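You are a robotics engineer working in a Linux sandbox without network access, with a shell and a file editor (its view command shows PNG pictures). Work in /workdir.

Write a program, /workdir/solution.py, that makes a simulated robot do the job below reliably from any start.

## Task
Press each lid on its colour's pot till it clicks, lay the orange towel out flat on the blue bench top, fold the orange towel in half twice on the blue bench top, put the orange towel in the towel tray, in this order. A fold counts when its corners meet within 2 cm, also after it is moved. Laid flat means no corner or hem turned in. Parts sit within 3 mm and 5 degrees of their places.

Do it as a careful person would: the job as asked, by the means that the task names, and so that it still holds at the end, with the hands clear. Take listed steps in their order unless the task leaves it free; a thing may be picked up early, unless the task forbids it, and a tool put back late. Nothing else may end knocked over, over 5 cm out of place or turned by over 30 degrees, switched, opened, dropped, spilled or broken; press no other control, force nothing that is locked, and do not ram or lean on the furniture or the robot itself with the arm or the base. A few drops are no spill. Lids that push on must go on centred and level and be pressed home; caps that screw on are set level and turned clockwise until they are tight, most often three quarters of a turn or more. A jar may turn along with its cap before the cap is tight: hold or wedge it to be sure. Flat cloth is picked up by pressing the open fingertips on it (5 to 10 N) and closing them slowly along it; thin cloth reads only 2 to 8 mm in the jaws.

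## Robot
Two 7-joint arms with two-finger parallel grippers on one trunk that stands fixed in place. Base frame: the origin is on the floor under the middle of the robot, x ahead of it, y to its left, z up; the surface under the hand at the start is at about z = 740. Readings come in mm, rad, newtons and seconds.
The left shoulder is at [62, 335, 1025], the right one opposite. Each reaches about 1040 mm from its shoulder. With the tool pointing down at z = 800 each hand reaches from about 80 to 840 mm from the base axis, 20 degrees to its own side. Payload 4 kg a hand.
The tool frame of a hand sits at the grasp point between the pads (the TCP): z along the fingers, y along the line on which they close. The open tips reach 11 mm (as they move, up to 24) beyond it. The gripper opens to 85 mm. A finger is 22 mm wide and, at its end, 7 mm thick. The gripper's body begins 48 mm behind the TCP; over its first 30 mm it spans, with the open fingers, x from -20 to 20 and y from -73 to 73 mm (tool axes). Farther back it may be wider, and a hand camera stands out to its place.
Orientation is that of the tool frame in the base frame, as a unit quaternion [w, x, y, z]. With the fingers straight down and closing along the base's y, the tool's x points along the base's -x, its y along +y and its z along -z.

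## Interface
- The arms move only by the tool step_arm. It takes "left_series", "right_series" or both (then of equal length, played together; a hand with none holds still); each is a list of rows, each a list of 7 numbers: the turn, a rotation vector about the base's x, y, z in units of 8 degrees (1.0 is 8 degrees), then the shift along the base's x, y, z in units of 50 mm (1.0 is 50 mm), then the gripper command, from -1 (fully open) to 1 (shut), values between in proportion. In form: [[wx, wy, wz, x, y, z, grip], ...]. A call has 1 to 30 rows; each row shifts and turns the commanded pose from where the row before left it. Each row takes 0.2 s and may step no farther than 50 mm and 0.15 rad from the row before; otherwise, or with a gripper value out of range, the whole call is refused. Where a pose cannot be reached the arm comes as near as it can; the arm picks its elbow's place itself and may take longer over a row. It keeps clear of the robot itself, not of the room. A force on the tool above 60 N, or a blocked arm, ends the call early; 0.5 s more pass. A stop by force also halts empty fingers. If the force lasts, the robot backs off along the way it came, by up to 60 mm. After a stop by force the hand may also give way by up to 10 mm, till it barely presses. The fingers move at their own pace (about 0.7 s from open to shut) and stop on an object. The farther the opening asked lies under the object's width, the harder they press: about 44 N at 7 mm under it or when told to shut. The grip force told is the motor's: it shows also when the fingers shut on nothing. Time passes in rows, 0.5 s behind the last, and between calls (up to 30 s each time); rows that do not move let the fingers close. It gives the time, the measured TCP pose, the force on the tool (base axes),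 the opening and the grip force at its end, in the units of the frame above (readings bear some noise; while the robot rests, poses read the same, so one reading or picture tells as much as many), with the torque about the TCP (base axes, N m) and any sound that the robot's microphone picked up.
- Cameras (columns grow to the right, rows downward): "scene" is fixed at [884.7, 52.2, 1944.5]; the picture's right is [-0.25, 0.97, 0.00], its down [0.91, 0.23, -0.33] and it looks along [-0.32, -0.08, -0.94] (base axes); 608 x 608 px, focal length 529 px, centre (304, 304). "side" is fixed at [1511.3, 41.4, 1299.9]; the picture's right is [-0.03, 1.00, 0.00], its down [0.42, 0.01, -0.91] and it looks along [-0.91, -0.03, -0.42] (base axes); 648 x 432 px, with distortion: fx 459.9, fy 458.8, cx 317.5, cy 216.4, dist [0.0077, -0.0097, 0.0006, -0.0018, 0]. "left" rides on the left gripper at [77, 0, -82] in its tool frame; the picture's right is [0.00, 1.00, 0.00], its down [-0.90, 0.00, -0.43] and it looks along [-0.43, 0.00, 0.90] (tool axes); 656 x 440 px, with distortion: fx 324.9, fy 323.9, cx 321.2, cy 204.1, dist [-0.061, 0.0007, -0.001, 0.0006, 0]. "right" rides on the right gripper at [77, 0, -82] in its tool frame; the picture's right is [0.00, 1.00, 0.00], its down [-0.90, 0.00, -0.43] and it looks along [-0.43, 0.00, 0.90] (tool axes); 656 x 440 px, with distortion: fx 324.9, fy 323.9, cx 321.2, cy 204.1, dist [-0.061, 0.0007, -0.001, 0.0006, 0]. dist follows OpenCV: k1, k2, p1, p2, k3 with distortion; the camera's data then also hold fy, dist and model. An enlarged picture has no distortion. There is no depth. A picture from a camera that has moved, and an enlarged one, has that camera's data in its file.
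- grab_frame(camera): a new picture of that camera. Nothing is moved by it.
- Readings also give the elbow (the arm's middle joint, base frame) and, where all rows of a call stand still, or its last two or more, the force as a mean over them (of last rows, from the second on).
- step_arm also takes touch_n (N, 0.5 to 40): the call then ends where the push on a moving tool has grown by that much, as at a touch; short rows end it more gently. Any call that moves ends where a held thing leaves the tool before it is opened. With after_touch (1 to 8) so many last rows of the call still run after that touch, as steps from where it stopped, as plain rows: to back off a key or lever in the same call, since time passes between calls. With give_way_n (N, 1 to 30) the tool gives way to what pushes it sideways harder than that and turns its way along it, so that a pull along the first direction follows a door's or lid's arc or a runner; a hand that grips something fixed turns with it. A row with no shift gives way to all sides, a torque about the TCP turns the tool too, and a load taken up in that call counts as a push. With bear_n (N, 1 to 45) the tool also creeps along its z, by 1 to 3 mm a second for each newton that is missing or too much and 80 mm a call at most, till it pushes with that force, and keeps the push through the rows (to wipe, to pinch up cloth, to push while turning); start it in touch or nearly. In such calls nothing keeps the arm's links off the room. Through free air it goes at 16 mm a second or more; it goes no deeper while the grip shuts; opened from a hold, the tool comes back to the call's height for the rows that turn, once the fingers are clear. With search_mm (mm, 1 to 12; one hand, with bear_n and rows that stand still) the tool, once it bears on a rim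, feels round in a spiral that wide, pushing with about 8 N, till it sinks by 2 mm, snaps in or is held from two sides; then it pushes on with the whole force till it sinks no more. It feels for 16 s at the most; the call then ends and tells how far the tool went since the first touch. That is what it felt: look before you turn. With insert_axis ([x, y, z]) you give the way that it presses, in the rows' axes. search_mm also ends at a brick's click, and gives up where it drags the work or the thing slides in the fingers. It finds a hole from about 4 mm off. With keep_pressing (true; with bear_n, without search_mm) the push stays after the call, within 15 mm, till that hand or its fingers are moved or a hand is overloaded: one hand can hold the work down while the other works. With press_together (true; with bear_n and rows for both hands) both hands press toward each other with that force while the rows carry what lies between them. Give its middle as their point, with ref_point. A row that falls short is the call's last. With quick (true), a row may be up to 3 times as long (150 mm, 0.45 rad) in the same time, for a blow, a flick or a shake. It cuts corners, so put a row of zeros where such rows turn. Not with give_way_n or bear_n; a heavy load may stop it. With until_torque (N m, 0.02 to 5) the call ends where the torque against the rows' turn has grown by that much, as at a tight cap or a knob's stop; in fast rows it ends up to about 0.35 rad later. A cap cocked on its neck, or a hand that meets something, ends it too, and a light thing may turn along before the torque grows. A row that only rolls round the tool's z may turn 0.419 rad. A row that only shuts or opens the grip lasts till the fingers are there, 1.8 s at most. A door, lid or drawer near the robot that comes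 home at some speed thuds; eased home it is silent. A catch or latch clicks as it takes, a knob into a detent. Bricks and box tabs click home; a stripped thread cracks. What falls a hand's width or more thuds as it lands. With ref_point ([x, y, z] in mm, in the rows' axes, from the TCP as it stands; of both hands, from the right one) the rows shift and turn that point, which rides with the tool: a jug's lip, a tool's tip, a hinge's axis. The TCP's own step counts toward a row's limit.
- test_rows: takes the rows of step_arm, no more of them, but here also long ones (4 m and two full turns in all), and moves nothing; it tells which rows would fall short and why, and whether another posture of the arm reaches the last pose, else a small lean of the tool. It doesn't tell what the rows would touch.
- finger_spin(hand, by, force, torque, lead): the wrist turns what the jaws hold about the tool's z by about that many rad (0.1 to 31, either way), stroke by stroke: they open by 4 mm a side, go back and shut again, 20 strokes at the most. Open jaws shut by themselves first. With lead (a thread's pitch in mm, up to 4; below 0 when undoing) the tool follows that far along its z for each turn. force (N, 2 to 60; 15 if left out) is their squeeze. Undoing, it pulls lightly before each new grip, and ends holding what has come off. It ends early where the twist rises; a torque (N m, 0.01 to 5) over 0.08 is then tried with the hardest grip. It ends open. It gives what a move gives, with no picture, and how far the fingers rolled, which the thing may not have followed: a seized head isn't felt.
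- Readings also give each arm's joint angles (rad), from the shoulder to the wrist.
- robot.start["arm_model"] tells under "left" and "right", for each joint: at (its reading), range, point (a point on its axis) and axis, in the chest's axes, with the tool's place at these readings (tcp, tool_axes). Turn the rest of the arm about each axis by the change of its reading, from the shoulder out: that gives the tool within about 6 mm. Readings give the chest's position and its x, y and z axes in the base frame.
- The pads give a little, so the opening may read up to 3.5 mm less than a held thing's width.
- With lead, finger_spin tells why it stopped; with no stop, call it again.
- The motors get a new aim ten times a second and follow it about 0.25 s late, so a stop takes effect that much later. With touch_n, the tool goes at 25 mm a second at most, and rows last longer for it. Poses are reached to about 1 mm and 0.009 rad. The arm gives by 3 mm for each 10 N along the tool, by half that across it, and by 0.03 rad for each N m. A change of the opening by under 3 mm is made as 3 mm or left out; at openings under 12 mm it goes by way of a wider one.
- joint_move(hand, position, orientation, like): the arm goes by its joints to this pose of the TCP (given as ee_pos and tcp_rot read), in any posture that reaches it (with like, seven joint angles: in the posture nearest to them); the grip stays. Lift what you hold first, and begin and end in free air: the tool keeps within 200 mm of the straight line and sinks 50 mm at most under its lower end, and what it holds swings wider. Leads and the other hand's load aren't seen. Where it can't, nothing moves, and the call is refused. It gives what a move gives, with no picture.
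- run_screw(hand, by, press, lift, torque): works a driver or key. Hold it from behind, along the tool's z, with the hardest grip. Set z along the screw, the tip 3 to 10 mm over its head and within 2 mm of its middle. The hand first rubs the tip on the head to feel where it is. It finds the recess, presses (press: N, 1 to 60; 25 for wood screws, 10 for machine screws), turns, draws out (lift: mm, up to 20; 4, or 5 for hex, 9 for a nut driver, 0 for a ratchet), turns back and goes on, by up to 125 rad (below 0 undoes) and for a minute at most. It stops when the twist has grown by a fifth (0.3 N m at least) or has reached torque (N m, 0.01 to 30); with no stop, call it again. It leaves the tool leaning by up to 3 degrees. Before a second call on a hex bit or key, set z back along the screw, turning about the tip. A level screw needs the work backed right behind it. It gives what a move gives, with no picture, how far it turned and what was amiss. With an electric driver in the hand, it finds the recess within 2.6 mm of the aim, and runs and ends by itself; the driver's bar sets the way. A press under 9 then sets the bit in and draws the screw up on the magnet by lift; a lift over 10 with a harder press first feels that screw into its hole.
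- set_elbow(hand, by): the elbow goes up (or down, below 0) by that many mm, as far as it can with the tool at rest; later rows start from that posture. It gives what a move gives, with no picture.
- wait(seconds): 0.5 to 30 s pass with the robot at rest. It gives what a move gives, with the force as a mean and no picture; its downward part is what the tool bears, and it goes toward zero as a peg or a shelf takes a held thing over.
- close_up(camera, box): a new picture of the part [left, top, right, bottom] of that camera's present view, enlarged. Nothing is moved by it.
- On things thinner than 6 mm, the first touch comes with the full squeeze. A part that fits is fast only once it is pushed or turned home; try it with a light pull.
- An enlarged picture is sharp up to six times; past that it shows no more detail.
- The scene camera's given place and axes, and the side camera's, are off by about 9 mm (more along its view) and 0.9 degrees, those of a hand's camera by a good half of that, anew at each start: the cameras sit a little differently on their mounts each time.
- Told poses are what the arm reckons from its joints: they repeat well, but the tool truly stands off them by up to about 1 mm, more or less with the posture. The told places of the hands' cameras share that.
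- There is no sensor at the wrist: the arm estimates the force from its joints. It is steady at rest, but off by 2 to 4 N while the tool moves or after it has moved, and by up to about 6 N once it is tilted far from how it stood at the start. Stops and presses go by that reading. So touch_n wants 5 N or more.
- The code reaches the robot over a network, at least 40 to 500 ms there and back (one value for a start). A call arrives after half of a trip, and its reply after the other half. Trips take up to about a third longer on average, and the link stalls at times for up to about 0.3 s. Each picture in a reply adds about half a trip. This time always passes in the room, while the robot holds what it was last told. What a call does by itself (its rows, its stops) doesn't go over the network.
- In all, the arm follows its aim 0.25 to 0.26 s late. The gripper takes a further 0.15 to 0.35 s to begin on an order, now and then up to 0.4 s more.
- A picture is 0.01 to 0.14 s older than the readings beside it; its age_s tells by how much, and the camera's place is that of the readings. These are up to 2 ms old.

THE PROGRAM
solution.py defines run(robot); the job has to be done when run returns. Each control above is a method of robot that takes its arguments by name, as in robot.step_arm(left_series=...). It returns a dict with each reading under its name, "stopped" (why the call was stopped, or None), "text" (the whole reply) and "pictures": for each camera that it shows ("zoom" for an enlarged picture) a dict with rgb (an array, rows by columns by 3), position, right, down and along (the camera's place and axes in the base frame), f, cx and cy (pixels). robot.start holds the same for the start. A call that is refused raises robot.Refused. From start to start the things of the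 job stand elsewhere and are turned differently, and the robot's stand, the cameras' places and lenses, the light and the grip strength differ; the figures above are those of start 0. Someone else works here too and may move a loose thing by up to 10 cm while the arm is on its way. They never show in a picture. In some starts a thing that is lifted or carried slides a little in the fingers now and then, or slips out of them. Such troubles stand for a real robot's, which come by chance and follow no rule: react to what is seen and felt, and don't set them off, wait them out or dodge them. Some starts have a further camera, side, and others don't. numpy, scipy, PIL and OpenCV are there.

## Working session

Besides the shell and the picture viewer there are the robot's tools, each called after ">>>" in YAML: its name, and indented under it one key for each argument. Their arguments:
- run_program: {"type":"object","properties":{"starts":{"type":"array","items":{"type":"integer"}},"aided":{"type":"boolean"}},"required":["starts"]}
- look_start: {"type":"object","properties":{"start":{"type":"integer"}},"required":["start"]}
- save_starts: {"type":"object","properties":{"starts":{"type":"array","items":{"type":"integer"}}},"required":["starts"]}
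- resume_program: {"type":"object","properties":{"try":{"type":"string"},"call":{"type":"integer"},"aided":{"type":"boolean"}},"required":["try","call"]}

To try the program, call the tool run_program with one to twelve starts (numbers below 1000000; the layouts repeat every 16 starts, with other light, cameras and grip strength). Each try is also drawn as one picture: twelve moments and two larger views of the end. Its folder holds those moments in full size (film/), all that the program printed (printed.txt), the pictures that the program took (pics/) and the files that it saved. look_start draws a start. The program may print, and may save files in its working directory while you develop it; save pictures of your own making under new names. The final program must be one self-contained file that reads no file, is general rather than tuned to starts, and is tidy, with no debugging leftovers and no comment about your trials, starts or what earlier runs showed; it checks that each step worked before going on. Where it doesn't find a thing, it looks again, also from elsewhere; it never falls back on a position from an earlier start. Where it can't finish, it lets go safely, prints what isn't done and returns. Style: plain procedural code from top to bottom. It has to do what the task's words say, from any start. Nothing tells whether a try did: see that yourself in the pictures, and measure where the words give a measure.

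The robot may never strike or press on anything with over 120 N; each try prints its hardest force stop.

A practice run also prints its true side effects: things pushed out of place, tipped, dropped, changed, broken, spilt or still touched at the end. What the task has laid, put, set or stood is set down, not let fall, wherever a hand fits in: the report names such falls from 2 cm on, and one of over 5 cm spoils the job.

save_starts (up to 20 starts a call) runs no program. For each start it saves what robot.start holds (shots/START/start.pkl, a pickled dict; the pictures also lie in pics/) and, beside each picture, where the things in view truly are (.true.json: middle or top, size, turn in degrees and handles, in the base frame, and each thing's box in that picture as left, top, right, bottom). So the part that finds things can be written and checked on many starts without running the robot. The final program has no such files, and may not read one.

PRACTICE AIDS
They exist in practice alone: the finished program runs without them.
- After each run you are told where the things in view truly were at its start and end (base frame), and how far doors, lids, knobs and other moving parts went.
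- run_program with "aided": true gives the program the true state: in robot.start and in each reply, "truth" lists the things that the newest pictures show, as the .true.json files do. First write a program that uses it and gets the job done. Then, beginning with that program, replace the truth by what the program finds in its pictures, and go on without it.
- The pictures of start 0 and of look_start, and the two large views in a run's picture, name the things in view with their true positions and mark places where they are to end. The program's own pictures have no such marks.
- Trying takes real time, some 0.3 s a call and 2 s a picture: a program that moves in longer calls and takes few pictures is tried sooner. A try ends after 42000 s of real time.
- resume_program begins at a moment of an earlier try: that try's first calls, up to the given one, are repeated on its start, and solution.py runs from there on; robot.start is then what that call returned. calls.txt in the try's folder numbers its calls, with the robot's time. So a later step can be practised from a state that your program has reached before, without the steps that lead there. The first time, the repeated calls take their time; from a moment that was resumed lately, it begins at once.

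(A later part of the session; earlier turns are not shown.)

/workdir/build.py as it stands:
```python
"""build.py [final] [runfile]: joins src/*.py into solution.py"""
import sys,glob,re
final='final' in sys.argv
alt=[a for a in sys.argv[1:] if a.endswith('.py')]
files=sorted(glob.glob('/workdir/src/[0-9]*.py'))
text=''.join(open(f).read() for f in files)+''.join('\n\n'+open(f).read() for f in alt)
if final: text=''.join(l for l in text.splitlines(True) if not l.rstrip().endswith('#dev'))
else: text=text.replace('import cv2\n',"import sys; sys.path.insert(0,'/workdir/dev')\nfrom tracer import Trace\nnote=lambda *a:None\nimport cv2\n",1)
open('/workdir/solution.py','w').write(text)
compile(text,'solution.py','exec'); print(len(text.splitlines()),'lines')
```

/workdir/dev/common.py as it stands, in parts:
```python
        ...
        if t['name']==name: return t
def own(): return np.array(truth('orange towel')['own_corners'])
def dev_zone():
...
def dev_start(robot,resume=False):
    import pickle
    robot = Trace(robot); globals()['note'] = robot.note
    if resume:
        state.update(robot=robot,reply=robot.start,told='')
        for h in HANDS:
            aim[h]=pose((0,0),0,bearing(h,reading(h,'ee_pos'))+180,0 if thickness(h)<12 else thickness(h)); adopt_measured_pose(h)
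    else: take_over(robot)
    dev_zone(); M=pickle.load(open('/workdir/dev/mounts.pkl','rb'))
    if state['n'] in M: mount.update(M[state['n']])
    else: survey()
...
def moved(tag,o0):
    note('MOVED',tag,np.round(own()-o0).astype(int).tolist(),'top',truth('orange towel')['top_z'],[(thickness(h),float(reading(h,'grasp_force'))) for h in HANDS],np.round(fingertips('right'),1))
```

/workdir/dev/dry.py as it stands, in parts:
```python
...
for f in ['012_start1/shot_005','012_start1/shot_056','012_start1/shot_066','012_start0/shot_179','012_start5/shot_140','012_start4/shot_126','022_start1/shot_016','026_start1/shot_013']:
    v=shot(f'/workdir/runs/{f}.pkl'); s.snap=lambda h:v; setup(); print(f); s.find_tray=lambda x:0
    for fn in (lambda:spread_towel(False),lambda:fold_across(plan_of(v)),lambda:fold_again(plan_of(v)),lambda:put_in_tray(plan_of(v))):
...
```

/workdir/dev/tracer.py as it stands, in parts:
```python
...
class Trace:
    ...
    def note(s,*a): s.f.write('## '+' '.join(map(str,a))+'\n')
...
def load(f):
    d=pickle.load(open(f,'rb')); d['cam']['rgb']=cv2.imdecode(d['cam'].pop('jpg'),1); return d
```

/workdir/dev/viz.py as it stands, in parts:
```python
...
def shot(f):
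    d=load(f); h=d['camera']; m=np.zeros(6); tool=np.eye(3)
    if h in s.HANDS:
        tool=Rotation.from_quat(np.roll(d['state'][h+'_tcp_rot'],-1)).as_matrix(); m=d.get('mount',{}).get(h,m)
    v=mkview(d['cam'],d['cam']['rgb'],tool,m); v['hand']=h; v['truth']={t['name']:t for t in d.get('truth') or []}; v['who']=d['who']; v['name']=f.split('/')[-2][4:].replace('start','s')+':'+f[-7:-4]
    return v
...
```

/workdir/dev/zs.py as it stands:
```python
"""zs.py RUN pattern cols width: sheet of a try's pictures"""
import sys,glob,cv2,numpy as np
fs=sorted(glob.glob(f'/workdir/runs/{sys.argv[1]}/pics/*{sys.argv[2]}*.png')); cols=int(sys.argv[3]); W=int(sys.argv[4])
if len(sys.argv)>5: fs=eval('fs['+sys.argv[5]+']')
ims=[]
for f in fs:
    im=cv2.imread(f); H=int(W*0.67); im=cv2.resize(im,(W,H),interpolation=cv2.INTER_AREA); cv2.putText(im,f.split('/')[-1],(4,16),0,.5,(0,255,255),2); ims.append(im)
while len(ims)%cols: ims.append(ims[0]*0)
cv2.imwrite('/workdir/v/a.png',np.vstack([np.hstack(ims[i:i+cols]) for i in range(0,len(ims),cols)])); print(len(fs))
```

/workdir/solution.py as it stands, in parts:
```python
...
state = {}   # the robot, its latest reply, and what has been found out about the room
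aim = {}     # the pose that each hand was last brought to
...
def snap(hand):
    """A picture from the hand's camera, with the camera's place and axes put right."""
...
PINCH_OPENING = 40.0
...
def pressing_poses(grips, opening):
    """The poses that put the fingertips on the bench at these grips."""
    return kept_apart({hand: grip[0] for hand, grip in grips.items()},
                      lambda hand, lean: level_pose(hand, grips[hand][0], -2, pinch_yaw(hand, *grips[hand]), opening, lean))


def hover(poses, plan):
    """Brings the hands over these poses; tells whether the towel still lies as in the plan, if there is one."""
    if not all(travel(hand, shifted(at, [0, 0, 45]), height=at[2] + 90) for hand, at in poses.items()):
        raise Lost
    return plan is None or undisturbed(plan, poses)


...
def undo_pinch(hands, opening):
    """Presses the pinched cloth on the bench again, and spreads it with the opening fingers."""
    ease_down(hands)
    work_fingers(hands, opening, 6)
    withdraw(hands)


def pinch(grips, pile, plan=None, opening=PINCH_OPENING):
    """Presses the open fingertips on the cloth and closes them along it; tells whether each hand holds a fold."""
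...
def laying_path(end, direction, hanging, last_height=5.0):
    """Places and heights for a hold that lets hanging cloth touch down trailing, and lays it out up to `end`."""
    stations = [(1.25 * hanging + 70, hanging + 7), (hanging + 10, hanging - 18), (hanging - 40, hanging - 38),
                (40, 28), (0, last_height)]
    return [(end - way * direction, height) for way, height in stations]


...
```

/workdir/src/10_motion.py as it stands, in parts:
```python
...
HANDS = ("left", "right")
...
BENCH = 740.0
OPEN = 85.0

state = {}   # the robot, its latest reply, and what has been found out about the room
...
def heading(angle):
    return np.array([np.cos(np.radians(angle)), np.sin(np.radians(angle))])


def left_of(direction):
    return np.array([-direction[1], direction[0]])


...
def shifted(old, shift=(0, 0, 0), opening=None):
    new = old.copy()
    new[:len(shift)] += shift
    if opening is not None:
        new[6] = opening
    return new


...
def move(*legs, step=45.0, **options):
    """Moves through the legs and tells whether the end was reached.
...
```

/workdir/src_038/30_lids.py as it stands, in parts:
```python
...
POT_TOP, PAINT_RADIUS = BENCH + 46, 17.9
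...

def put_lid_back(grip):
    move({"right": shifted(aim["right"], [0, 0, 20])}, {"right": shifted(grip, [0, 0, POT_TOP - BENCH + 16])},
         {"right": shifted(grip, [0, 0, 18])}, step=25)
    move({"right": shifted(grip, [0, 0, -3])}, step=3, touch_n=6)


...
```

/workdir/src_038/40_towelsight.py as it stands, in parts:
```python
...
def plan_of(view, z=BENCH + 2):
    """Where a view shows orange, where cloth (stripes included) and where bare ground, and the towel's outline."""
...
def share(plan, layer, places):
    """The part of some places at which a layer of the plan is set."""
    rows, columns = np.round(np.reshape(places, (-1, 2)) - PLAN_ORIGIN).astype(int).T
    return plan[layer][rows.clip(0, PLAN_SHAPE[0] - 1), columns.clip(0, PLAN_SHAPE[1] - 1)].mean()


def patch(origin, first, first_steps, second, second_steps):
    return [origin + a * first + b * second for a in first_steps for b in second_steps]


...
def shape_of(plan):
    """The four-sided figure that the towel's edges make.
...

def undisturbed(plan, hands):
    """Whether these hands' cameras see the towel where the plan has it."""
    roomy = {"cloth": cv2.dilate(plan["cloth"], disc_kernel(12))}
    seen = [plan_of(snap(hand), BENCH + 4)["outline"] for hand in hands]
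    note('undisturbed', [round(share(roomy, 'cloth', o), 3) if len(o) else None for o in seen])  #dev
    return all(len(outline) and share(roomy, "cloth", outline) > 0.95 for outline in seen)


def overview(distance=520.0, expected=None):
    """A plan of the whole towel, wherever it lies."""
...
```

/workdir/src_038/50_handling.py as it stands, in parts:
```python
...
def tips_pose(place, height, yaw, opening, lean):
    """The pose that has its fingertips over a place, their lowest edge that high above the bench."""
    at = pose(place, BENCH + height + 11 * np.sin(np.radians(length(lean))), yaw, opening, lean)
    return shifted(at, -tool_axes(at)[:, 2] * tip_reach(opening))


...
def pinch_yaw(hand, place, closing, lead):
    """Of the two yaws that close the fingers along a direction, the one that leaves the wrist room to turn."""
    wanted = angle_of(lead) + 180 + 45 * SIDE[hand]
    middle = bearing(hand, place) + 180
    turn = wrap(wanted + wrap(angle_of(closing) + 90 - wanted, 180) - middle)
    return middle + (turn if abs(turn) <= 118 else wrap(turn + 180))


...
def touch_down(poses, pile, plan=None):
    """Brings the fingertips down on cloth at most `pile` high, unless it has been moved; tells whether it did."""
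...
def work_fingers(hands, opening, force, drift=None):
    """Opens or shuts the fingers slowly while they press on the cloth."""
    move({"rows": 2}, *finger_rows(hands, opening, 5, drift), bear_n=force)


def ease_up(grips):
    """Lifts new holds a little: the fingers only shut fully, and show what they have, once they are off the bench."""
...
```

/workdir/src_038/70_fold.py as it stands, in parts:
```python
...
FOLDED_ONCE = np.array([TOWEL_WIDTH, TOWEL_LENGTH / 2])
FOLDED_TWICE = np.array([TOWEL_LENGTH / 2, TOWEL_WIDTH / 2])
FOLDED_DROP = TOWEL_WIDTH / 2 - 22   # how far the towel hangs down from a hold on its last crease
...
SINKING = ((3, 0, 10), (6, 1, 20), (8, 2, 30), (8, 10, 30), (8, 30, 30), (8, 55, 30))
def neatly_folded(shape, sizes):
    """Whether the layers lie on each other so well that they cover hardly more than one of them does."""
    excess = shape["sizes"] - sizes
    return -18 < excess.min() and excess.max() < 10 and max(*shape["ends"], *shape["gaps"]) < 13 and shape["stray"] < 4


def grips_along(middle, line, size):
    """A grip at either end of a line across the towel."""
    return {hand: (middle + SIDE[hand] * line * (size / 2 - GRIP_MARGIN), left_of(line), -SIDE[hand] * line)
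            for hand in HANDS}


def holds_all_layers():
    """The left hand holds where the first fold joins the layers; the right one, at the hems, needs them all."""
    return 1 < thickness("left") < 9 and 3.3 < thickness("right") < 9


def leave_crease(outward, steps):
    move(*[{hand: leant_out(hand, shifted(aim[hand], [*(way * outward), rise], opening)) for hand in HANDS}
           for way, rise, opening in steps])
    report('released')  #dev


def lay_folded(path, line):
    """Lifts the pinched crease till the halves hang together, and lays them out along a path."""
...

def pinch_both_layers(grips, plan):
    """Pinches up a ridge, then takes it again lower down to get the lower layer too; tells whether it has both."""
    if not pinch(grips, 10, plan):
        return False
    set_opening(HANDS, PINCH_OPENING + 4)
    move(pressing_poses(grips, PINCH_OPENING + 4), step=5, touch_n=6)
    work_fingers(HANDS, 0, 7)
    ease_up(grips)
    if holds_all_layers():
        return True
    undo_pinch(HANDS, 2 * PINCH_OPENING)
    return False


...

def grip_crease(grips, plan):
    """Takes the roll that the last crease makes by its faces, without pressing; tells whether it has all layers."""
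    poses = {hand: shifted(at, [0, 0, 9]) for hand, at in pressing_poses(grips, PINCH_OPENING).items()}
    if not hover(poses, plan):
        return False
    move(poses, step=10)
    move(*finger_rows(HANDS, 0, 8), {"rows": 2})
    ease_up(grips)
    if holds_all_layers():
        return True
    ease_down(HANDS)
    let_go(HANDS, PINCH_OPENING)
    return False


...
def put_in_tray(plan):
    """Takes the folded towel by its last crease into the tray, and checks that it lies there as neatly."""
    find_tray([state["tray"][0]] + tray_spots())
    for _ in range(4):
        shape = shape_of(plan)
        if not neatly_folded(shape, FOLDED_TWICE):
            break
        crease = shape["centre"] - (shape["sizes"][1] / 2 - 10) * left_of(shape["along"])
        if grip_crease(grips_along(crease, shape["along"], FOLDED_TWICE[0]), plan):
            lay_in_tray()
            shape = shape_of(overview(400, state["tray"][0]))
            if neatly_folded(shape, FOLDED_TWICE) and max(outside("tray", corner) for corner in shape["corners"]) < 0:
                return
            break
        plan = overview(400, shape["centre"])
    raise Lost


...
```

View /workdir/v/a.png

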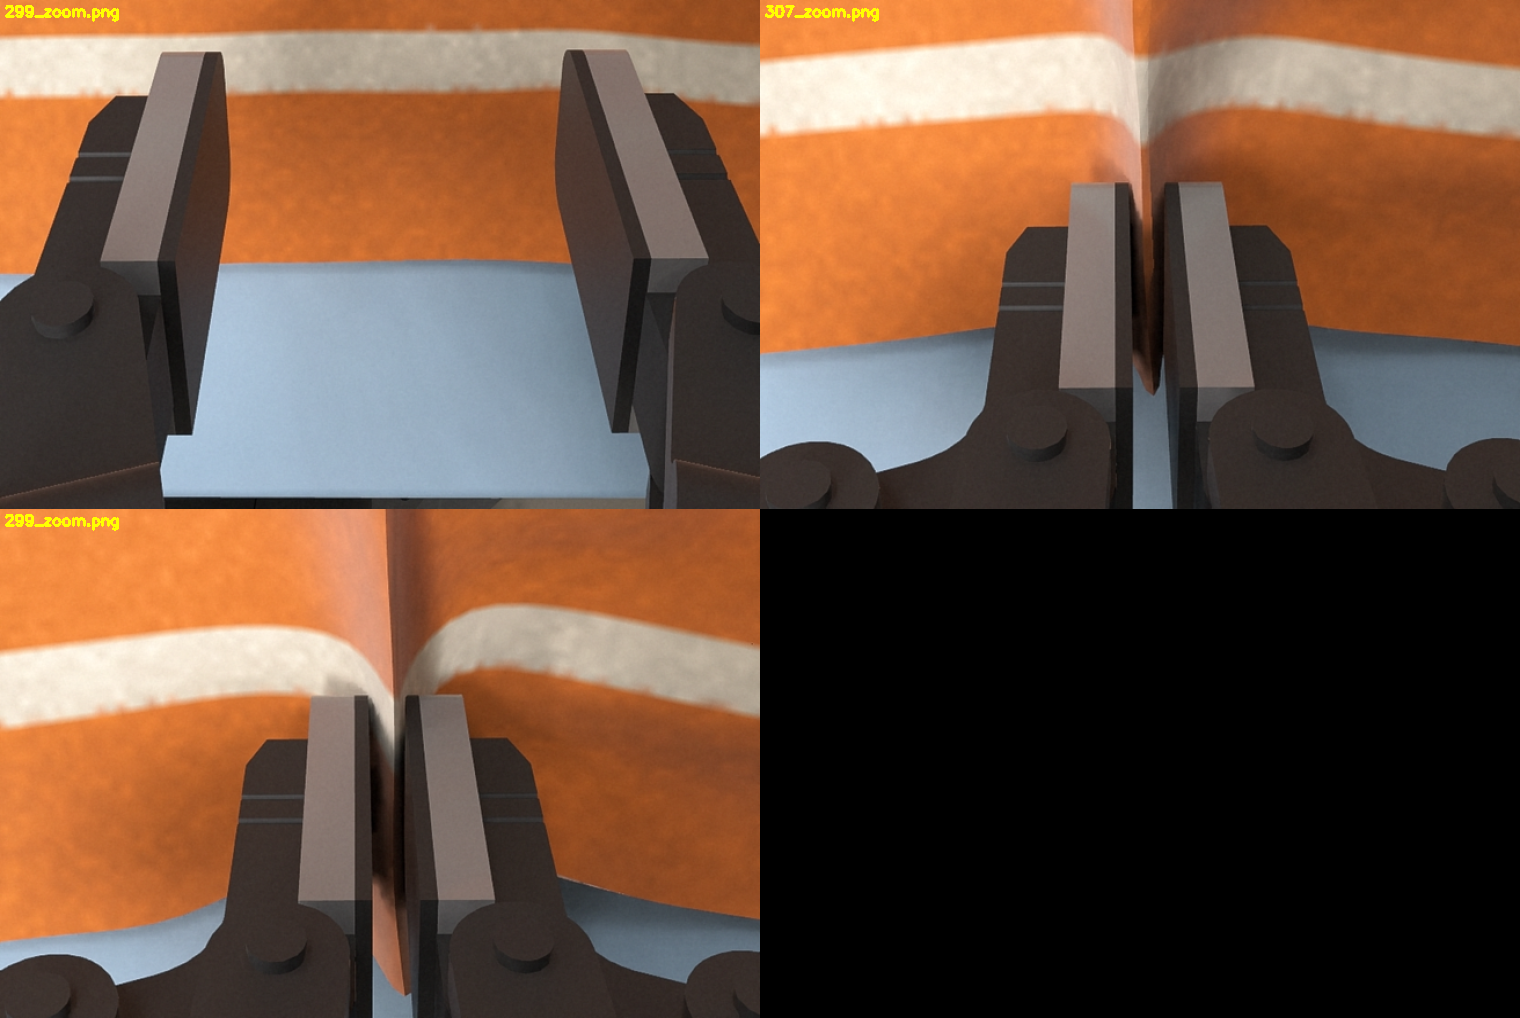

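```bash
cd /workdir; grep -E '^[0-9]+ ' runs/040_start105/trace.txt | cut -c1-120; cat > dev/exp17.py <<'E'
def edge_pose(hem,line,inside,th,op=40):
    return tips_pose(hem+line*(11*np.cos(np.radians(th))+inside),-2,pinch_yaw('right',hem,left_of(line),line),op,th*line)
VAR={42:(20,2,0,8),43:(20,9,0,8),44:(12,2,0,8),45:(28,5,5,8)}
def run(robot):
    import os; th,inside,dy,force=VAR[int(os.getcwd().split('/')[-1][:3])]
    dev_start(robot,True); state['near']=321.; state['middle']=-86.5
    o0=own(); line=heading(0); hem=np.array([360.,-88.5+dy]); R=['right']; note('VAR',th,inside,dy,force)
    move({'left':shifted(aim['left'],[0,250,0])})
    touch_down({'right':edge_pose(hem,line,inside,th)},6); moved('down',o0)
    work_fingers(R,0,force); moved('shut',o0)
    ease_up({'right':(hem,left_of(line),line)}); moved('eased',o0)
E
python3 build.py dev/common.py dev/exp17.py
```

```text
1 step  left_=6 t=426.2 real=8
2 step cross<travel right=12 t=430.1 real=18
3 step touch_down right=2 t=431.9 real=23
4 step touch_down right=3 touch=6 t=433.3 real=37
5 step  right=9 bear_=6 t=435.7 real=73
6 step relook right=3 t=436.9 real=86
7 step snap<relook right=1 t=437.7 real=88
8 grab snap<relook camer=right
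9 step snap<zoom<relook right=1 t=438.7 real=92
10 grab snap<zoom<relook camer=right
11 clos zoom<relook camer=right box=[221, 232, 431, 372]
12 step  right=3 t=440.2 real=102
13 step  right=2 touch=6 t=441.5 real=121
14 step work_fingers right=10 bear_=8 t=444.9 real=189
15 step ease_up<finish right=6 t=446.6 real=225
16 step snap<zoom<finish right=1 t=447.4 real=242
17 grab snap<zoom<finish camer=right
18 clos zoom<finish camer=right box=[223, 193, 433, 333]
19 step finish right=4 t=449.2 real=278
1602 lines
```

>>> resume_program:
  try: "038_start105"
  call: 248
  aided: true

```text
start 105: the program ran to its end; ended at 439 s after 6 calls; force stops 0; side effects: cu towel is still touched; picture: runs/042_start105/film.png
truly, at the start (base frame, mm): red pot lid middle [569.0, -550.0, 746.0], turned 15.0 degrees; yellow pot lid middle [754.0, -382.0, 746.0], turned 174.0 degrees; green pot lid middle [707.0, -514.0, 746.0], turned -136.0 degrees; purple pot lid middle [472.0, -515.0, 746.0], turned 153.0 degrees; orange towel middle [623.0, -16.0, 758.0], its own corners [[634.0, -37.0, 741.0], [691.0, -107.0, 758.0], [699.0, -28.0, 741.0], [551.0, 97.0, 741.0]], 29% lying open; blue bench top top [680.0, -100.0, 740.0], turned -90.0 degrees; tray top [592.0, 329.0, 744.0], turned -95.0 degrees
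truly, at the end (base frame, mm): red pot lid middle [406.0, -400.0, 783.0], turned 26.0 degrees; yellow pot lid middle [482.0, -400.0, 783.0], turned 169.0 degrees; green pot lid middle [558.0, -400.0, 783.0], turned -128.0 degrees; purple pot lid middle [634.0, -400.0, 783.0], turned 171.0 degrees; orange towel middle [462.0, -87.0, 744.0], its own corners [[353.0, -219.0, 741.0], [353.0, 41.0, 741.0], [351.0, 45.0, 743.0], [353.0, -212.0, 743.0]], 48% lying open; blue bench top top [680.0, -100.0, 740.0], turned -90.0 degrees; tray top [592.0, 329.0, 744.0], turned -95.0 degrees; towel tray middle [592.0, 329.0, 757.0], turned -95.0 degrees
```

>>> resume_program:
  try: "038_start105"
  call: 248
  aided: true

```text
start 105: the program ran to its end; ended at 443 s after 6 calls; force stops 0; side effects: cu towel is still touched; picture: runs/043_start105/film.png
truly, at the start (base frame, mm): red pot lid middle [569.0, -550.0, 746.0], turned 15.0 degrees; yellow pot lid middle [754.0, -382.0, 746.0], turned 174.0 degrees; green pot lid middle [707.0, -514.0, 746.0], turned -136.0 degrees; purple pot lid middle [472.0, -515.0, 746.0], turned 153.0 degrees; orange towel middle [623.0, -16.0, 758.0], its own corners [[634.0, -37.0, 741.0], [691.0, -107.0, 758.0], [699.0, -28.0, 741.0], [551.0, 97.0, 741.0]], 29% lying open; blue bench top top [680.0, -100.0, 740.0], turned -90.0 degrees; tray top [592.0, 329.0, 744.0], turned -95.0 degrees
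truly, at the end (base frame, mm): red pot lid middle [406.0, -400.0, 783.0], turned 26.0 degrees; yellow pot lid middle [482.0, -400.0, 783.0], turned 169.0 degrees; green pot lid middle [558.0, -400.0, 783.0], turned -128.0 degrees; purple pot lid middle [634.0, -400.0, 783.0], turned 171.0 degrees; orange towel middle [459.0, -87.0, 744.0], its own corners [[350.0, -222.0, 741.0], [356.0, 51.0, 741.0], [347.0, 42.0, 743.0], [349.0, -214.0, 742.0]], 48% lying open; blue bench top top [680.0, -100.0, 740.0], turned -90.0 degrees; tray top [592.0, 329.0, 744.0], turned -95.0 degrees; towel tray middle [592.0, 329.0, 757.0], turned -95.0 degrees
```

>>> resume_program:
  try: "038_start105"
  call: 248
  aided: true

```text
start 105: the program ran to its end; ended at 444 s after 6 calls; force stops 0; side effects: cu towel is still touched; picture: runs/044_start105/film.png
truly, at the start (base frame, mm): red pot lid middle [569.0, -550.0, 746.0], turned 15.0 degrees; yellow pot lid middle [754.0, -382.0, 746.0], turned 174.0 degrees; green pot lid middle [707.0, -514.0, 746.0], turned -136.0 degrees; purple pot lid middle [472.0, -515.0, 746.0], turned 153.0 degrees; orange towel middle [623.0, -16.0, 758.0], its own corners [[634.0, -37.0, 741.0], [691.0, -107.0, 758.0], [699.0, -28.0, 741.0], [551.0, 97.0, 741.0]], 29% lying open; blue bench top top [680.0, -100.0, 740.0], turned -90.0 degrees; tray top [592.0, 329.0, 744.0], turned -95.0 degrees
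truly, at the end (base frame, mm): red pot lid middle [406.0, -400.0, 783.0], turned 26.0 degrees; yellow pot lid middle [482.0, -400.0, 783.0], turned 169.0 degrees; green pot lid middle [558.0, -400.0, 783.0], turned -128.0 degrees; purple pot lid middle [634.0, -400.0, 783.0], turned 171.0 degrees; orange towel middle [456.0, -87.0, 744.0], its own corners [[349.0, -219.0, 741.0], [347.0, 37.0, 741.0], [344.0, 41.0, 743.0], [348.0, -212.0, 743.0]], 47% lying open; blue bench top top [680.0, -100.0, 740.0], turned -90.0 degrees; tray top [592.0, 329.0, 744.0], turned -95.0 degrees; towel tray middle [592.0, 329.0, 757.0], turned -95.0 degrees
```

>>> resume_program:
  try: "038_start105"
  call: 248
  aided: true

```text
start 105: the program ran to its end; ended at 443 s after 6 calls; force stops 0; side effects: cu towel is still touched; picture: runs/045_start105/film.png
truly, at the start (base frame, mm): red pot lid middle [569.0, -550.0, 746.0], turned 15.0 degrees; yellow pot lid middle [754.0, -382.0, 746.0], turned 174.0 degrees; green pot lid middle [707.0, -514.0, 746.0], turned -136.0 degrees; purple pot lid middle [472.0, -515.0, 746.0], turned 153.0 degrees; orange towel middle [623.0, -16.0, 758.0], its own corners [[634.0, -37.0, 741.0], [691.0, -107.0, 758.0], [699.0, -28.0, 741.0], [551.0, 97.0, 741.0]], 29% lying open; blue bench top top [680.0, -100.0, 740.0], turned -90.0 degrees; tray top [592.0, 329.0, 744.0], turned -95.0 degrees
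truly, at the end (base frame, mm): red pot lid middle [406.0, -400.0, 783.0], turned 26.0 degrees; yellow pot lid middle [482.0, -400.0, 783.0], turned 169.0 degrees; green pot lid middle [558.0, -400.0, 783.0], turned -128.0 degrees; purple pot lid middle [634.0, -400.0, 783.0], turned 171.0 degrees; orange towel middle [460.0, -85.0, 744.0], its own corners [[349.0, -216.0, 741.0], [354.0, 46.0, 741.0], [352.0, 49.0, 743.0], [348.0, -209.0, 742.0]], 48% lying open; blue bench top top [680.0, -100.0, 740.0], turned -90.0 degrees; tray top [592.0, 329.0, 744.0], turned -95.0 degrees; towel tray middle [592.0, 329.0, 757.0], turned -95.0 degrees
```

```bash
cd /workdir; for r in 042 043 044 045; do echo == $r; grep -E '^## (VAR|MOVED)' runs/${r}_start105/trace.txt | cut -c1-220; grep work_f runs/${r}_start105/trace.txt; done
```

```text
== 042
## VAR 20 2 0 8
## MOVED down [[0, 0, 0], [0, 0, 0], [0, -1, 0], [0, 0, 0]] top 752.0 [(85.3, 0.1), (40.3, 0.1)] [372.8 -88.5 745.4]
## MOVED shut [[-11, 18, 0], [-8, -13, 0], [-10, -15, 0], [-9, 18, -1]] top 761.0 [(85.3, 0.1), (4.3, 32.0)] [374.3 -88.  745.2]
## MOVED eased [[-11, 19, 0], [-9, -15, 0], [-10, -17, 0], [-9, 18, 0]] top 768.0 [(85.3, 0.1), (4.3, 31.3)] [374.8 -88.4 755.1]
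5 step work_fingers right=10 bear_=8 t=437.1 real=117
== 043
## VAR 20 9 0 8
## MOVED down [[0, 0, 0], [0, 0, 0], [0, -1, 0], [0, 0, 0]] top 752.0 [(85.3, 0.1), (40.3, 0.2)] [380.1 -88.6 746.2]
## MOVED shut [[-14, 16, 0], [-6, -7, 0], [-14, -21, 0], [-12, 16, -1]] top 761.0 [(85.3, 0.1), (4.0, 8.2)] [382.  -88.8 745.4]
## MOVED eased [[-14, 16, 0], [-6, -5, 0], [-14, -20, 0], [-13, 16, -1]] top 770.0 [(85.3, 0.1), (2.9, 3.9)] [382.  -88.2 755.7]
5 step work_fingers right=10 bear_=8 t=440.9 real=171
== 044
## VAR 12 2 0 8
## MOVED down [[0, 0, 0], [0, 1, 0], [0, 0, 0], [0, 0, 0]] top 753.0 [(85.3, 0.1), (40.3, 0.2)] [374.1 -88.2 744.5]
## MOVED shut [[-15, 20, 0], [-13, -14, 0], [-15, -17, 0], [-14, 20, -1]] top 766.0 [(85.3, 0.1), (4.7, 6.8)] [375.3 -87.8 744.2]
## MOVED eased [[-15, 19, 0], [-15, -19, 0], [-17, -21, 0], [-14, 18, 0]] top 773.0 [(85.3, 0.0), (4.3, 5.1)] [374.7 -89.2 753.4]
5 step work_fingers right=10 bear_=8 t=441.8 real=197
== 045
## VAR 28 5 5 8
## MOVED down [[0, 0, 0], [0, 0, 0], [0, 0, 0], [0, 0, 0]] top 752.0 [(85.3, 0.0), (40.3, 0.2)] [374.3 -83.2 747.7]
## MOVED shut [[-12, 19, 0], [-9, -13, 0], [-10, -16, 0], [-11, 19, -1]] top 764.0 [(85.3, 0.1), (4.7, 6.0)] [377.8 -84.2 747.5]
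## MOVED eased [[-15, 22, 0], [-8, -10, 0], [-9, -13, 0], [-14, 21, -1]] top 772.0 [(85.3, 0.1), (2.5, 31.3)] [376.8 -83.6 757.3]
5 step work_fingers right=10 bear_=8 t=441.2 real=197
```

```bash
cd /workdir; python3 - <<'E'
import re
p='src/70_fold.py'; t=open(p).read()
a=t.index('def pinch_both_layers'); b=t.index('def grip_crease')
t=t[:a]+'''def grips_from_hem(hem, line, inset):
    """A grip at either end of a line from the hems to the first crease, the near fingers beginning `inset` in."""
    return {"right": (hem + (inset + FINGER_WIDTH / 2) * line, left_of(line), line),
            "left": (hem + (FOLDED_ONCE[1] - 14) * line, left_of(line), -line)}


def pinch_both_layers(plan, hem, line, inset):
    """Pinches up the doubled towel; loose layers only move as one where the fingertips press on their very edge."""
    if not hover(pressing_poses(grips_from_hem(hem, line, inset), PINCH_OPENING), plan):
        return False
    hem = edge_near(plan_of(snap("right"), BENCH + 1), hem, line)
    note('hem', hem, inset)  #dev
    if not pinch(grips_from_hem(hem, line, inset), 10):
        return False
    if holds_all_layers():
        return True
    undo_pinch(HANDS, PINCH_OPENING)
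    return False


def fold_again(plan):
    """Folds the doubled towel side to side, with the crease to the right; gives its plan."""
    for inset in (2, 4, 0, 6, 2):
        shape = shape_of(plan)
        if not neatly_folded(shape, FOLDED_ONCE):
            break
        line = left_of(shape["along"]) * np.sign(left_of(shape["along"])[0])
        if pinch_both_layers(plan, shape["centre"] - shape["sizes"][1] / 2 * line, line, inset):
            crease = np.array([shape["centre"][0], state["middle"] - 20])
            lay_folded(laying_path(crease, heading(-90), FOLDED_DROP, 20), 0)
            leave_crease(heading(-90), SINKING)
            return overview(400, crease + [0, 50])
        plan = overview(430, shape["centre"])
    raise Lost


'''+t[b:]
t=t.replace('''        crease = shape["centre"] - (shape["sizes"][1] / 2 - 10) * left_of(shape["along"])
        if grip_crease(grips_along(crease, shape["along"], FOLDED_TWICE[0]), plan):''','''        line = shape["along"]
        end = shape["centre"] - shape["sizes"][0] / 2 * line - (shape["sizes"][1] / 2 - 10) * left_of(line)
        if grip_crease(grips_from_hem(end, line, 4), plan):''')
open(p,'w').write(t)
p='src/10_motion.py'; t=open(p).read()
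t=t.replace('OPEN = 85.0\n','OPEN, FINGER_WIDTH = 85.0, 22.0\n'); open(p,'w').write(t)
p='src/40_towelsight.py'; t=open(p).read()
t=t.replace('''def undisturbed(''','''def edge_near(plan, place, inward):
    """The place moved along `inward` onto the edge of the cloth beside it."""
    ways = np.arange(-15, 16)
    covered = sum(share(plan, "cloth", patch(place, inward, [way], left_of(inward), range(-12, 13, 2))) for way in ways)
    return place + inward * (ways[-1] + 1 - covered)


def undisturbed(''').replace('share(roomy, "cloth", outline) > 0.95','share(roomy, "cloth", outline) > 0.9')
open(p,'w').write(t)
p='src/30_lids.py'; t=open(p).read()
t=t.replace('''def put_lid_back(grip):
    move({"right": shifted(aim["right"], [0, 0, 20])}, {"right": shifted(grip, [0, 0, POT_TOP - BENCH + 16])},
         {"right": shifted(grip, [0, 0, 18])}, step=25)
    move({"right": shifted(grip, [0, 0, -3])}, step=3, touch_n=6)''','''def put_lid_back(grip):
    above, near, down = ({"right": shifted(grip, [0, 0, rise], 0)} for rise in (POT_TOP - BENCH + 16, 18, -3))
    move({"right": shifted(aim["right"], [0, 0, 20])}, above, near, step=25)
    move(down, step=3, touch_n=6)''')
open(p,'w').write(t)
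E
cat > dev/exp18.py <<'E'
def side_zoom(target,half=45):
    if 'side' not in state['cams']: return
    p=state['cams']['side']; d=np.array(target)-p['position']; z=d@np.array(p['along'])
    c=np.array([p['cx']+p['f']*(d@np.array(p['right']))/z,p['cy']+p['f']*(d@np.array(p['down']))/z])
    state['robot'].close_up(camera='side',box=[int(c[0]-half*1.5),int(c[1]-half),int(c[0]+half*1.5),int(c[1]+half)])
def cams(robot):
    state['cams']={}
    for c in ('side','scene'):
        try: state['cams'][c]=state['robot'].grab_frame(camera=c)['pictures'][c]
        except state['robot'].Refused: pass
_report=report
def report(tag):
    _report(tag); o=own().mean(0); side_zoom([560,o[1]-60,790])
    if tag in('laid','released'): state['robot'].grab_frame(camera='right')
def run(robot):
    dev_start(robot,True); state['near']=321.; state['middle']=-86.5; cams(robot)
    plan=plan_of(snap('left'))
    try:
        plan=fold_again(plan); note('STAGE fold2'); put_in_tray(plan); note('STAGE tray')
    except Lost: note('LOST')
E
python3 build.py dev/common.py dev/exp18.py; ls runs/038_start105/pics | grep -c side; python3 - <<'E'
import sys; sys.path.insert(0,'/workdir/dev')
from viz import *
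from solution import *
for f in ('040_start105/shot_008','038_start105/shot_254','038_start106/shot_252','038_start103/shot_273'):
    v=shot(f'/workdir/runs/{f}.pkl'); pl=plan_of(v,BENCH+1); o=pl['outline']; 
    import pickle; tr=[t for t in pickle.load(open(f'/workdir/runs/{f}.pkl','rb'))['truth'] if t['name']=='orange towel'][0]; m=np.mean(tr['own_corners'],0)[:2]
    print(f,v['hand'],m,edge_near(pl,m,heading(0)),edge_near(pl,m+[5,0],heading(0)))
E
```

```text
1625 lines
8
040_start105/shot_008 right [363.75 -86.75] [365.75 -86.75] [365.75 -86.75]
038_start105/shot_254 right [362.25 -87.5 ] [359.25 -87.5 ] [359.25 -87.5 ]
038_start106/shot_252 right [405.25 -98.75] [400.09615385 -98.75      ] [400.09615385 -98.75      ]
038_start103/shot_273 right [361.25 -25.75] [360.25 -25.75] [360.25 -25.75]
```

>>> resume_program:
  try: "038_start105"
  call: 248
  aided: true

```text
start 105: the program ran to its end; ended at 568 s after 83 calls; force stops 0; side effects: none; picture: runs/046_start105/film.png
truly, at the start (base frame, mm): red pot lid middle [569.0, -550.0, 746.0], turned 15.0 degrees; yellow pot lid middle [754.0, -382.0, 746.0], turned 174.0 degrees; green pot lid middle [707.0, -514.0, 746.0], turned -136.0 degrees; purple pot lid middle [472.0, -515.0, 746.0], turned 153.0 degrees; orange towel middle [623.0, -16.0, 758.0], its own corners [[634.0, -37.0, 741.0], [691.0, -107.0, 758.0], [699.0, -28.0, 741.0], [551.0, 97.0, 741.0]], 29% lying open; blue bench top top [680.0, -100.0, 740.0], turned -90.0 degrees; tray top [592.0, 329.0, 744.0], turned -95.0 degrees
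truly, at the end (base frame, mm): red pot lid middle [406.0, -400.0, 783.0], turned 26.0 degrees; yellow pot lid middle [482.0, -400.0, 783.0], turned 169.0 degrees; green pot lid middle [558.0, -400.0, 783.0], turned -128.0 degrees; purple pot lid middle [634.0, -400.0, 783.0], turned 171.0 degrees; orange towel middle [590.0, 327.0, 748.0], its own corners [[490.0, 405.0, 760.0], [496.0, 409.0, 759.0], [496.0, 409.0, 763.0], [495.0, 378.0, 755.0]], 26% lying open; blue bench top top [680.0, -100.0, 740.0], turned -90.0 degrees; tray top [592.0, 329.0, 744.0], turned -95.0 degrees; towel tray middle [592.0, 329.0, 757.0], turned -95.0 degrees
```

```bash
cd /workdir; grep -E '^##|!!' runs/046_start105/trace.txt | cut -c1-230; tail -3 runs/046_start105/printed.txt; grep -E '^[0-9]+ ' runs/046_start105/trace.txt | tail -2; ls runs/046_start105/pics | grep png | tr '\n' ' '
```

```text
## shape [464. -88.] -90 [292.1 208. ] [3.4 0.4] [1.5 0.2 3.  6.5] 1.3
## undisturbed [np.float64(1.0), np.float64(1.0)]
## hem [359.3614706  -87.92173149] 2
     !! stopped in row 4 (right hand): the force on the tool changed by as much as was asked; the commanded pose now lies on the row's line, as far along as the tool got
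## pinched right [372. -88.] w 2.9 g 31.7 lean 10 twist -180
## pinched left [558. -88.] w 3.6 g 31.9 lean 0 twist 0
## REPORT overview hems 287 281 sides 8 3 diag 289 279 top 751.0 open 0.5 [[360, -234, 1], [363, 53, 1], [361, 55, 3], [359, -226, 3]]
## shape [465. -89.] 90 [287.6 207.7] [8.1 2.2] [1.6 3.7 2.5 1.5] 1.4
## undisturbed [np.float64(1.0), np.float64(1.0)]
## hem [359.39411693 -88.90235212] 4
     !! stopped in row 4 (right hand): the force on the tool changed by as much as was asked; the commanded pose now lies on the row's line, as far along as the tool got
## pinched right [374. -89.] w 3.6 g 32.1 lean 10 twist 180
## pinched left [558. -90.] w 3.6 g 31.6 lean 0 twist 0
## REPORT hanging hems 14 23 sides 15 6 diag 19 19 top 907.0 open 0.08 [[361, 124, 17], [367, 136, 19], [370, 141, 19], [371, 120, 28]]
## REPORT laid hems 5 26 sides 19 4 diag 7 23 top 777.0 open 0.24 [[360, 21, 4], [364, 24, 4], [364, 27, 6], [357, 2, 3]]
## REPORT released hems 5 27 sides 20 5 diag 7 23 top 761.0 open 0.26 [[360, 19, 4], [365, 21, 4], [364, 25, 6], [357, -1, 3]]
## REPORT overview hems 5 27 sides 20 5 diag 7 23 top 761.0 open 0.26 [[360, 19, 4], [365, 21, 4], [364, 25, 6], [357, -1, 3]]
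## STAGE fold2
## tray [592. 329.] -5 [300. 240.]
## shape [466. -53.] 0 [209.3 147.3] [9.1 3.2] [2.2 6.4 1.1 2.4] 1.5
## undisturbed [np.float64(1.0), np.float64(1.0)]
## pinched right [ 376. -116.] w 4.0 g 31.4 lean 10 twist -180
## pinched left [ 560. -116.] w 3.6 g 31.7 lean 0 twist 0
## REPORT hanging hems 7 15 sides 16 7 diag 9 14 top 943.0 open 0.07 [[488, 439, 55], [495, 441, 56], [493, 443, 62], [499, 429, 62]]
## REPORT laid hems 8 32 sides 28 4 diag 7 32 top 777.0 open 0.24 [[490, 407, 22], [497, 411, 21], [496, 410, 25], [495, 380, 15]]
## REPORT released hems 7 32 sides 28 4 diag 8 31 top 763.0 open 0.26 [[490, 405, 20], [496, 409, 19], [496, 409, 23], [495, 378, 15]]
## REPORT overview hems 7 32 sides 28 4 diag 8 31 top 763.0 open 0.26 [[490, 405, 20], [496, 409, 19], [496, 409, 23], [495, 378, 15]]
## shape [590. 325.] -5 [213.2 147.8] [8.5 0.7] [1.  3.5 2.2 1.1] 1.6
## STAGE tray
82 grab snap<look<look_down<overview camer=left
83 clos side_zoom<report<overview<put_in_tray camer=side box=[387, 198, 522, 288]
288_left.png 289_side.png 290_scene.png 292_left.png 296_right.png 298_left.png 300_right.png 314_left.png 315_zoom.png 320_right.png 322_left.png 324_right.png 333_zoom.png 337_zoom.png 338_right.png 340_zoom.png 341_right.png 345_left.png 346_zoom.png 349_left.png 354_right.png 356_left.png 362_zoom.png 365_zoom.png 366_right.png 369_zoom.png 370_right.png 375_left.png 376_zoom.png 
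```

```bash
cd /workdir; python3 dev/zs.py 046_start105 '' 4 470 '15:'; grep -E 'towel|^[0-9]+ step' runs/046_start105/trace.txt | sed -n '14,75p' | cut -c1-130
```

```text
14
18 step ease_up<pinch<pinch_both_layers left_=6 right=6 t=453.3 real=332
     towel [[362, -221, 741], [365, 44, 741], [362, 46, 743], [361, -214, 743]] open=0.45 top=770.0
19 step ease_down<undo_pinch<pinch_both_layers left_=4 right=4 t=454.7 real=360
     towel [[362, -221, 741], [365, 44, 741], [363, 47, 743], [361, -214, 743]] open=0.45 top=762.0
20 step work_fingers<undo_pinch<pinch_both_layers left_=10 right=10 bear_=6 t=458.9 real=441
     towel [[360, -234, 741], [363, 52, 741], [361, 55, 743], [359, -226, 743]] open=0.5 top=751.0
21 step withdraw<undo_pinch<pinch_both_layers left_=3 right=3 t=460.1 real=455
     towel [[360, -234, 741], [363, 53, 741], [361, 55, 743], [359, -226, 743]] open=0.5 top=751.0
22 step cross<travel<park right=13 t=463.4 real=467
23 step cross<travel<look left_=17 t=467.4 real=481
24 step snap<look<look_down left_=1 t=468.2 real=484
27 step cross<travel right=12 t=471.7 real=500
28 step cross<travel left_=16 t=475.7 real=514
29 step snap<undisturbed<hover right=1 t=476.5 real=517
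31 step snap<undisturbed<hover left_=1 t=477.5 real=522
33 step snap<pinch_both_layers<fold_again right=1 t=478.5 real=526
35 step cross<travel right=3 t=480.1 real=531
36 step cross<travel left_=4 t=481.6 real=536
37 step touch_down<pinch<pinch_both_layers left_=2 right=2 t=482.6 real=540
38 step touch_down<pinch<pinch_both_layers left_=4 right=4 touch=6 t=484.2 real=557
39 step work_fingers<pinch<pinch_both_layers left_=10 right=10 bear_=9 t=493.4 real=743
     towel [[361, -220, 741], [368, 43, 741], [367, 46, 743], [360, -212, 743]] open=0.46 top=762.0
40 step ease_up<pinch<pinch_both_layers left_=6 right=6 t=495.2 real=781
     towel [[361, -220, 741], [367, 43, 741], [365, 45, 743], [360, -213, 743]] open=0.46 top=769.0
41 step carry<hoist<lay_folded left_=2 right=2 t=496.2 real=800
     towel [[361, -214, 741], [366, 35, 741], [364, 37, 743], [360, -207, 743]] open=0.43 top=789.0
42 step carry<hoist<lay_folded left_=13 right=13 t=499.4 real=851
     towel [[361, 124, 757], [367, 136, 759], [370, 141, 759], [371, 120, 768]] open=0.08 top=907.0
44 step carry<lay_folded<fold_again left_=4 right=4 t=501.0 real=872
     towel [[358, 118, 742], [367, 135, 742], [366, 139, 742], [370, 111, 751]] open=0.08 top=890.0
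45 step carry<lay_folded<fold_again left_=15 right=15 t=504.7 real=930
     towel [[360, 21, 744], [364, 24, 744], [364, 27, 746], [357, 2, 743]] open=0.24 top=777.0
48 step leave_crease<fold_again left_=6 right=6 t=506.8 real=954
     towel [[360, 19, 744], [365, 21, 744], [364, 25, 746], [357, -1, 743]] open=0.26 top=761.0
51 step cross<travel<park right=12 t=510.9 real=964
52 step cross<travel<look left_=16 t=514.7 real=971
53 step snap<look<look_down left_=1 t=515.5 real=973
56 step cross<travel<look left_=10 t=518.6 real=982
57 step snap<look<look_down left_=1 t=519.4 real=984
59 step cross<travel right=12 t=523.6 real=993
60 step cross<travel left_=16 t=527.6 real=1001
61 step snap<undisturbed<hover right=1 t=528.4 real=1003
63 step snap<undisturbed<hover left_=1 t=529.5 real=1006
65 step grip_crease<put_in_tray left_=5 right=5 t=531.3 real=1014
66 step grip_crease<put_in_tray left_=7 right=7 t=539.7 real=1128
     towel [[361, 18, 744], [364, 19, 745], [363, 21, 747], [357, -1, 743]] open=0.25 top=760.0
67 step ease_up<grip_crease<put_in_tray left_=6 right=6 t=541.5 real=1159
     towel [[361, 15, 744], [364, 16, 744], [363, 18, 747], [357, -3, 743]] open=0.24 top=773.0
68 step carry<hoist<lay_in_tray left_=2 right=2 t=542.5 real=1177
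     towel [[361, 7, 744], [365, 8, 744], [363, 9, 747], [358, -11, 743]] open=0.23 top=793.0
69 step carry<hoist<lay_in_tray left_=23 right=23 t=547.8 real=1269
     towel [[488, 439, 795], [495, 441, 796], [493, 443, 802], [499, 429, 802]] open=0.07 top=943.0
71 step carry<lay_in_tray<put_in_tray left_=5 right=5 t=550.4 real=1312
     towel [[489, 440, 746], [500, 445, 745], [498, 449, 749], [499, 428, 750]] open=0.09 top=891.0
72 step carry<lay_in_tray<put_in_tray left_=15 right=15 t=554.0 real=1370
     towel [[490, 407, 762], [497, 411, 761], [496, 410, 765], [495, 380, 755]] open=0.24 top=777.0
75 step leave_crease<lay_in_tray<put_in_tray left_=6 right=6 t=556.9 real=1399
     towel [[490, 405, 760], [496, 409, 759], [496, 409, 763], [495, 378, 755]] open=0.26 top=763.0
78 step lay_in_tray<put_in_tray left_=3 right=3 t=559.2 real=1408
79 step cross<travel<park right=19 t=563.8 real=1421
80 step cross<travel<look left_=14 t=567.2 real=1429
81 step snap<look<look_down left_=1 t=568.0 real=1431
```

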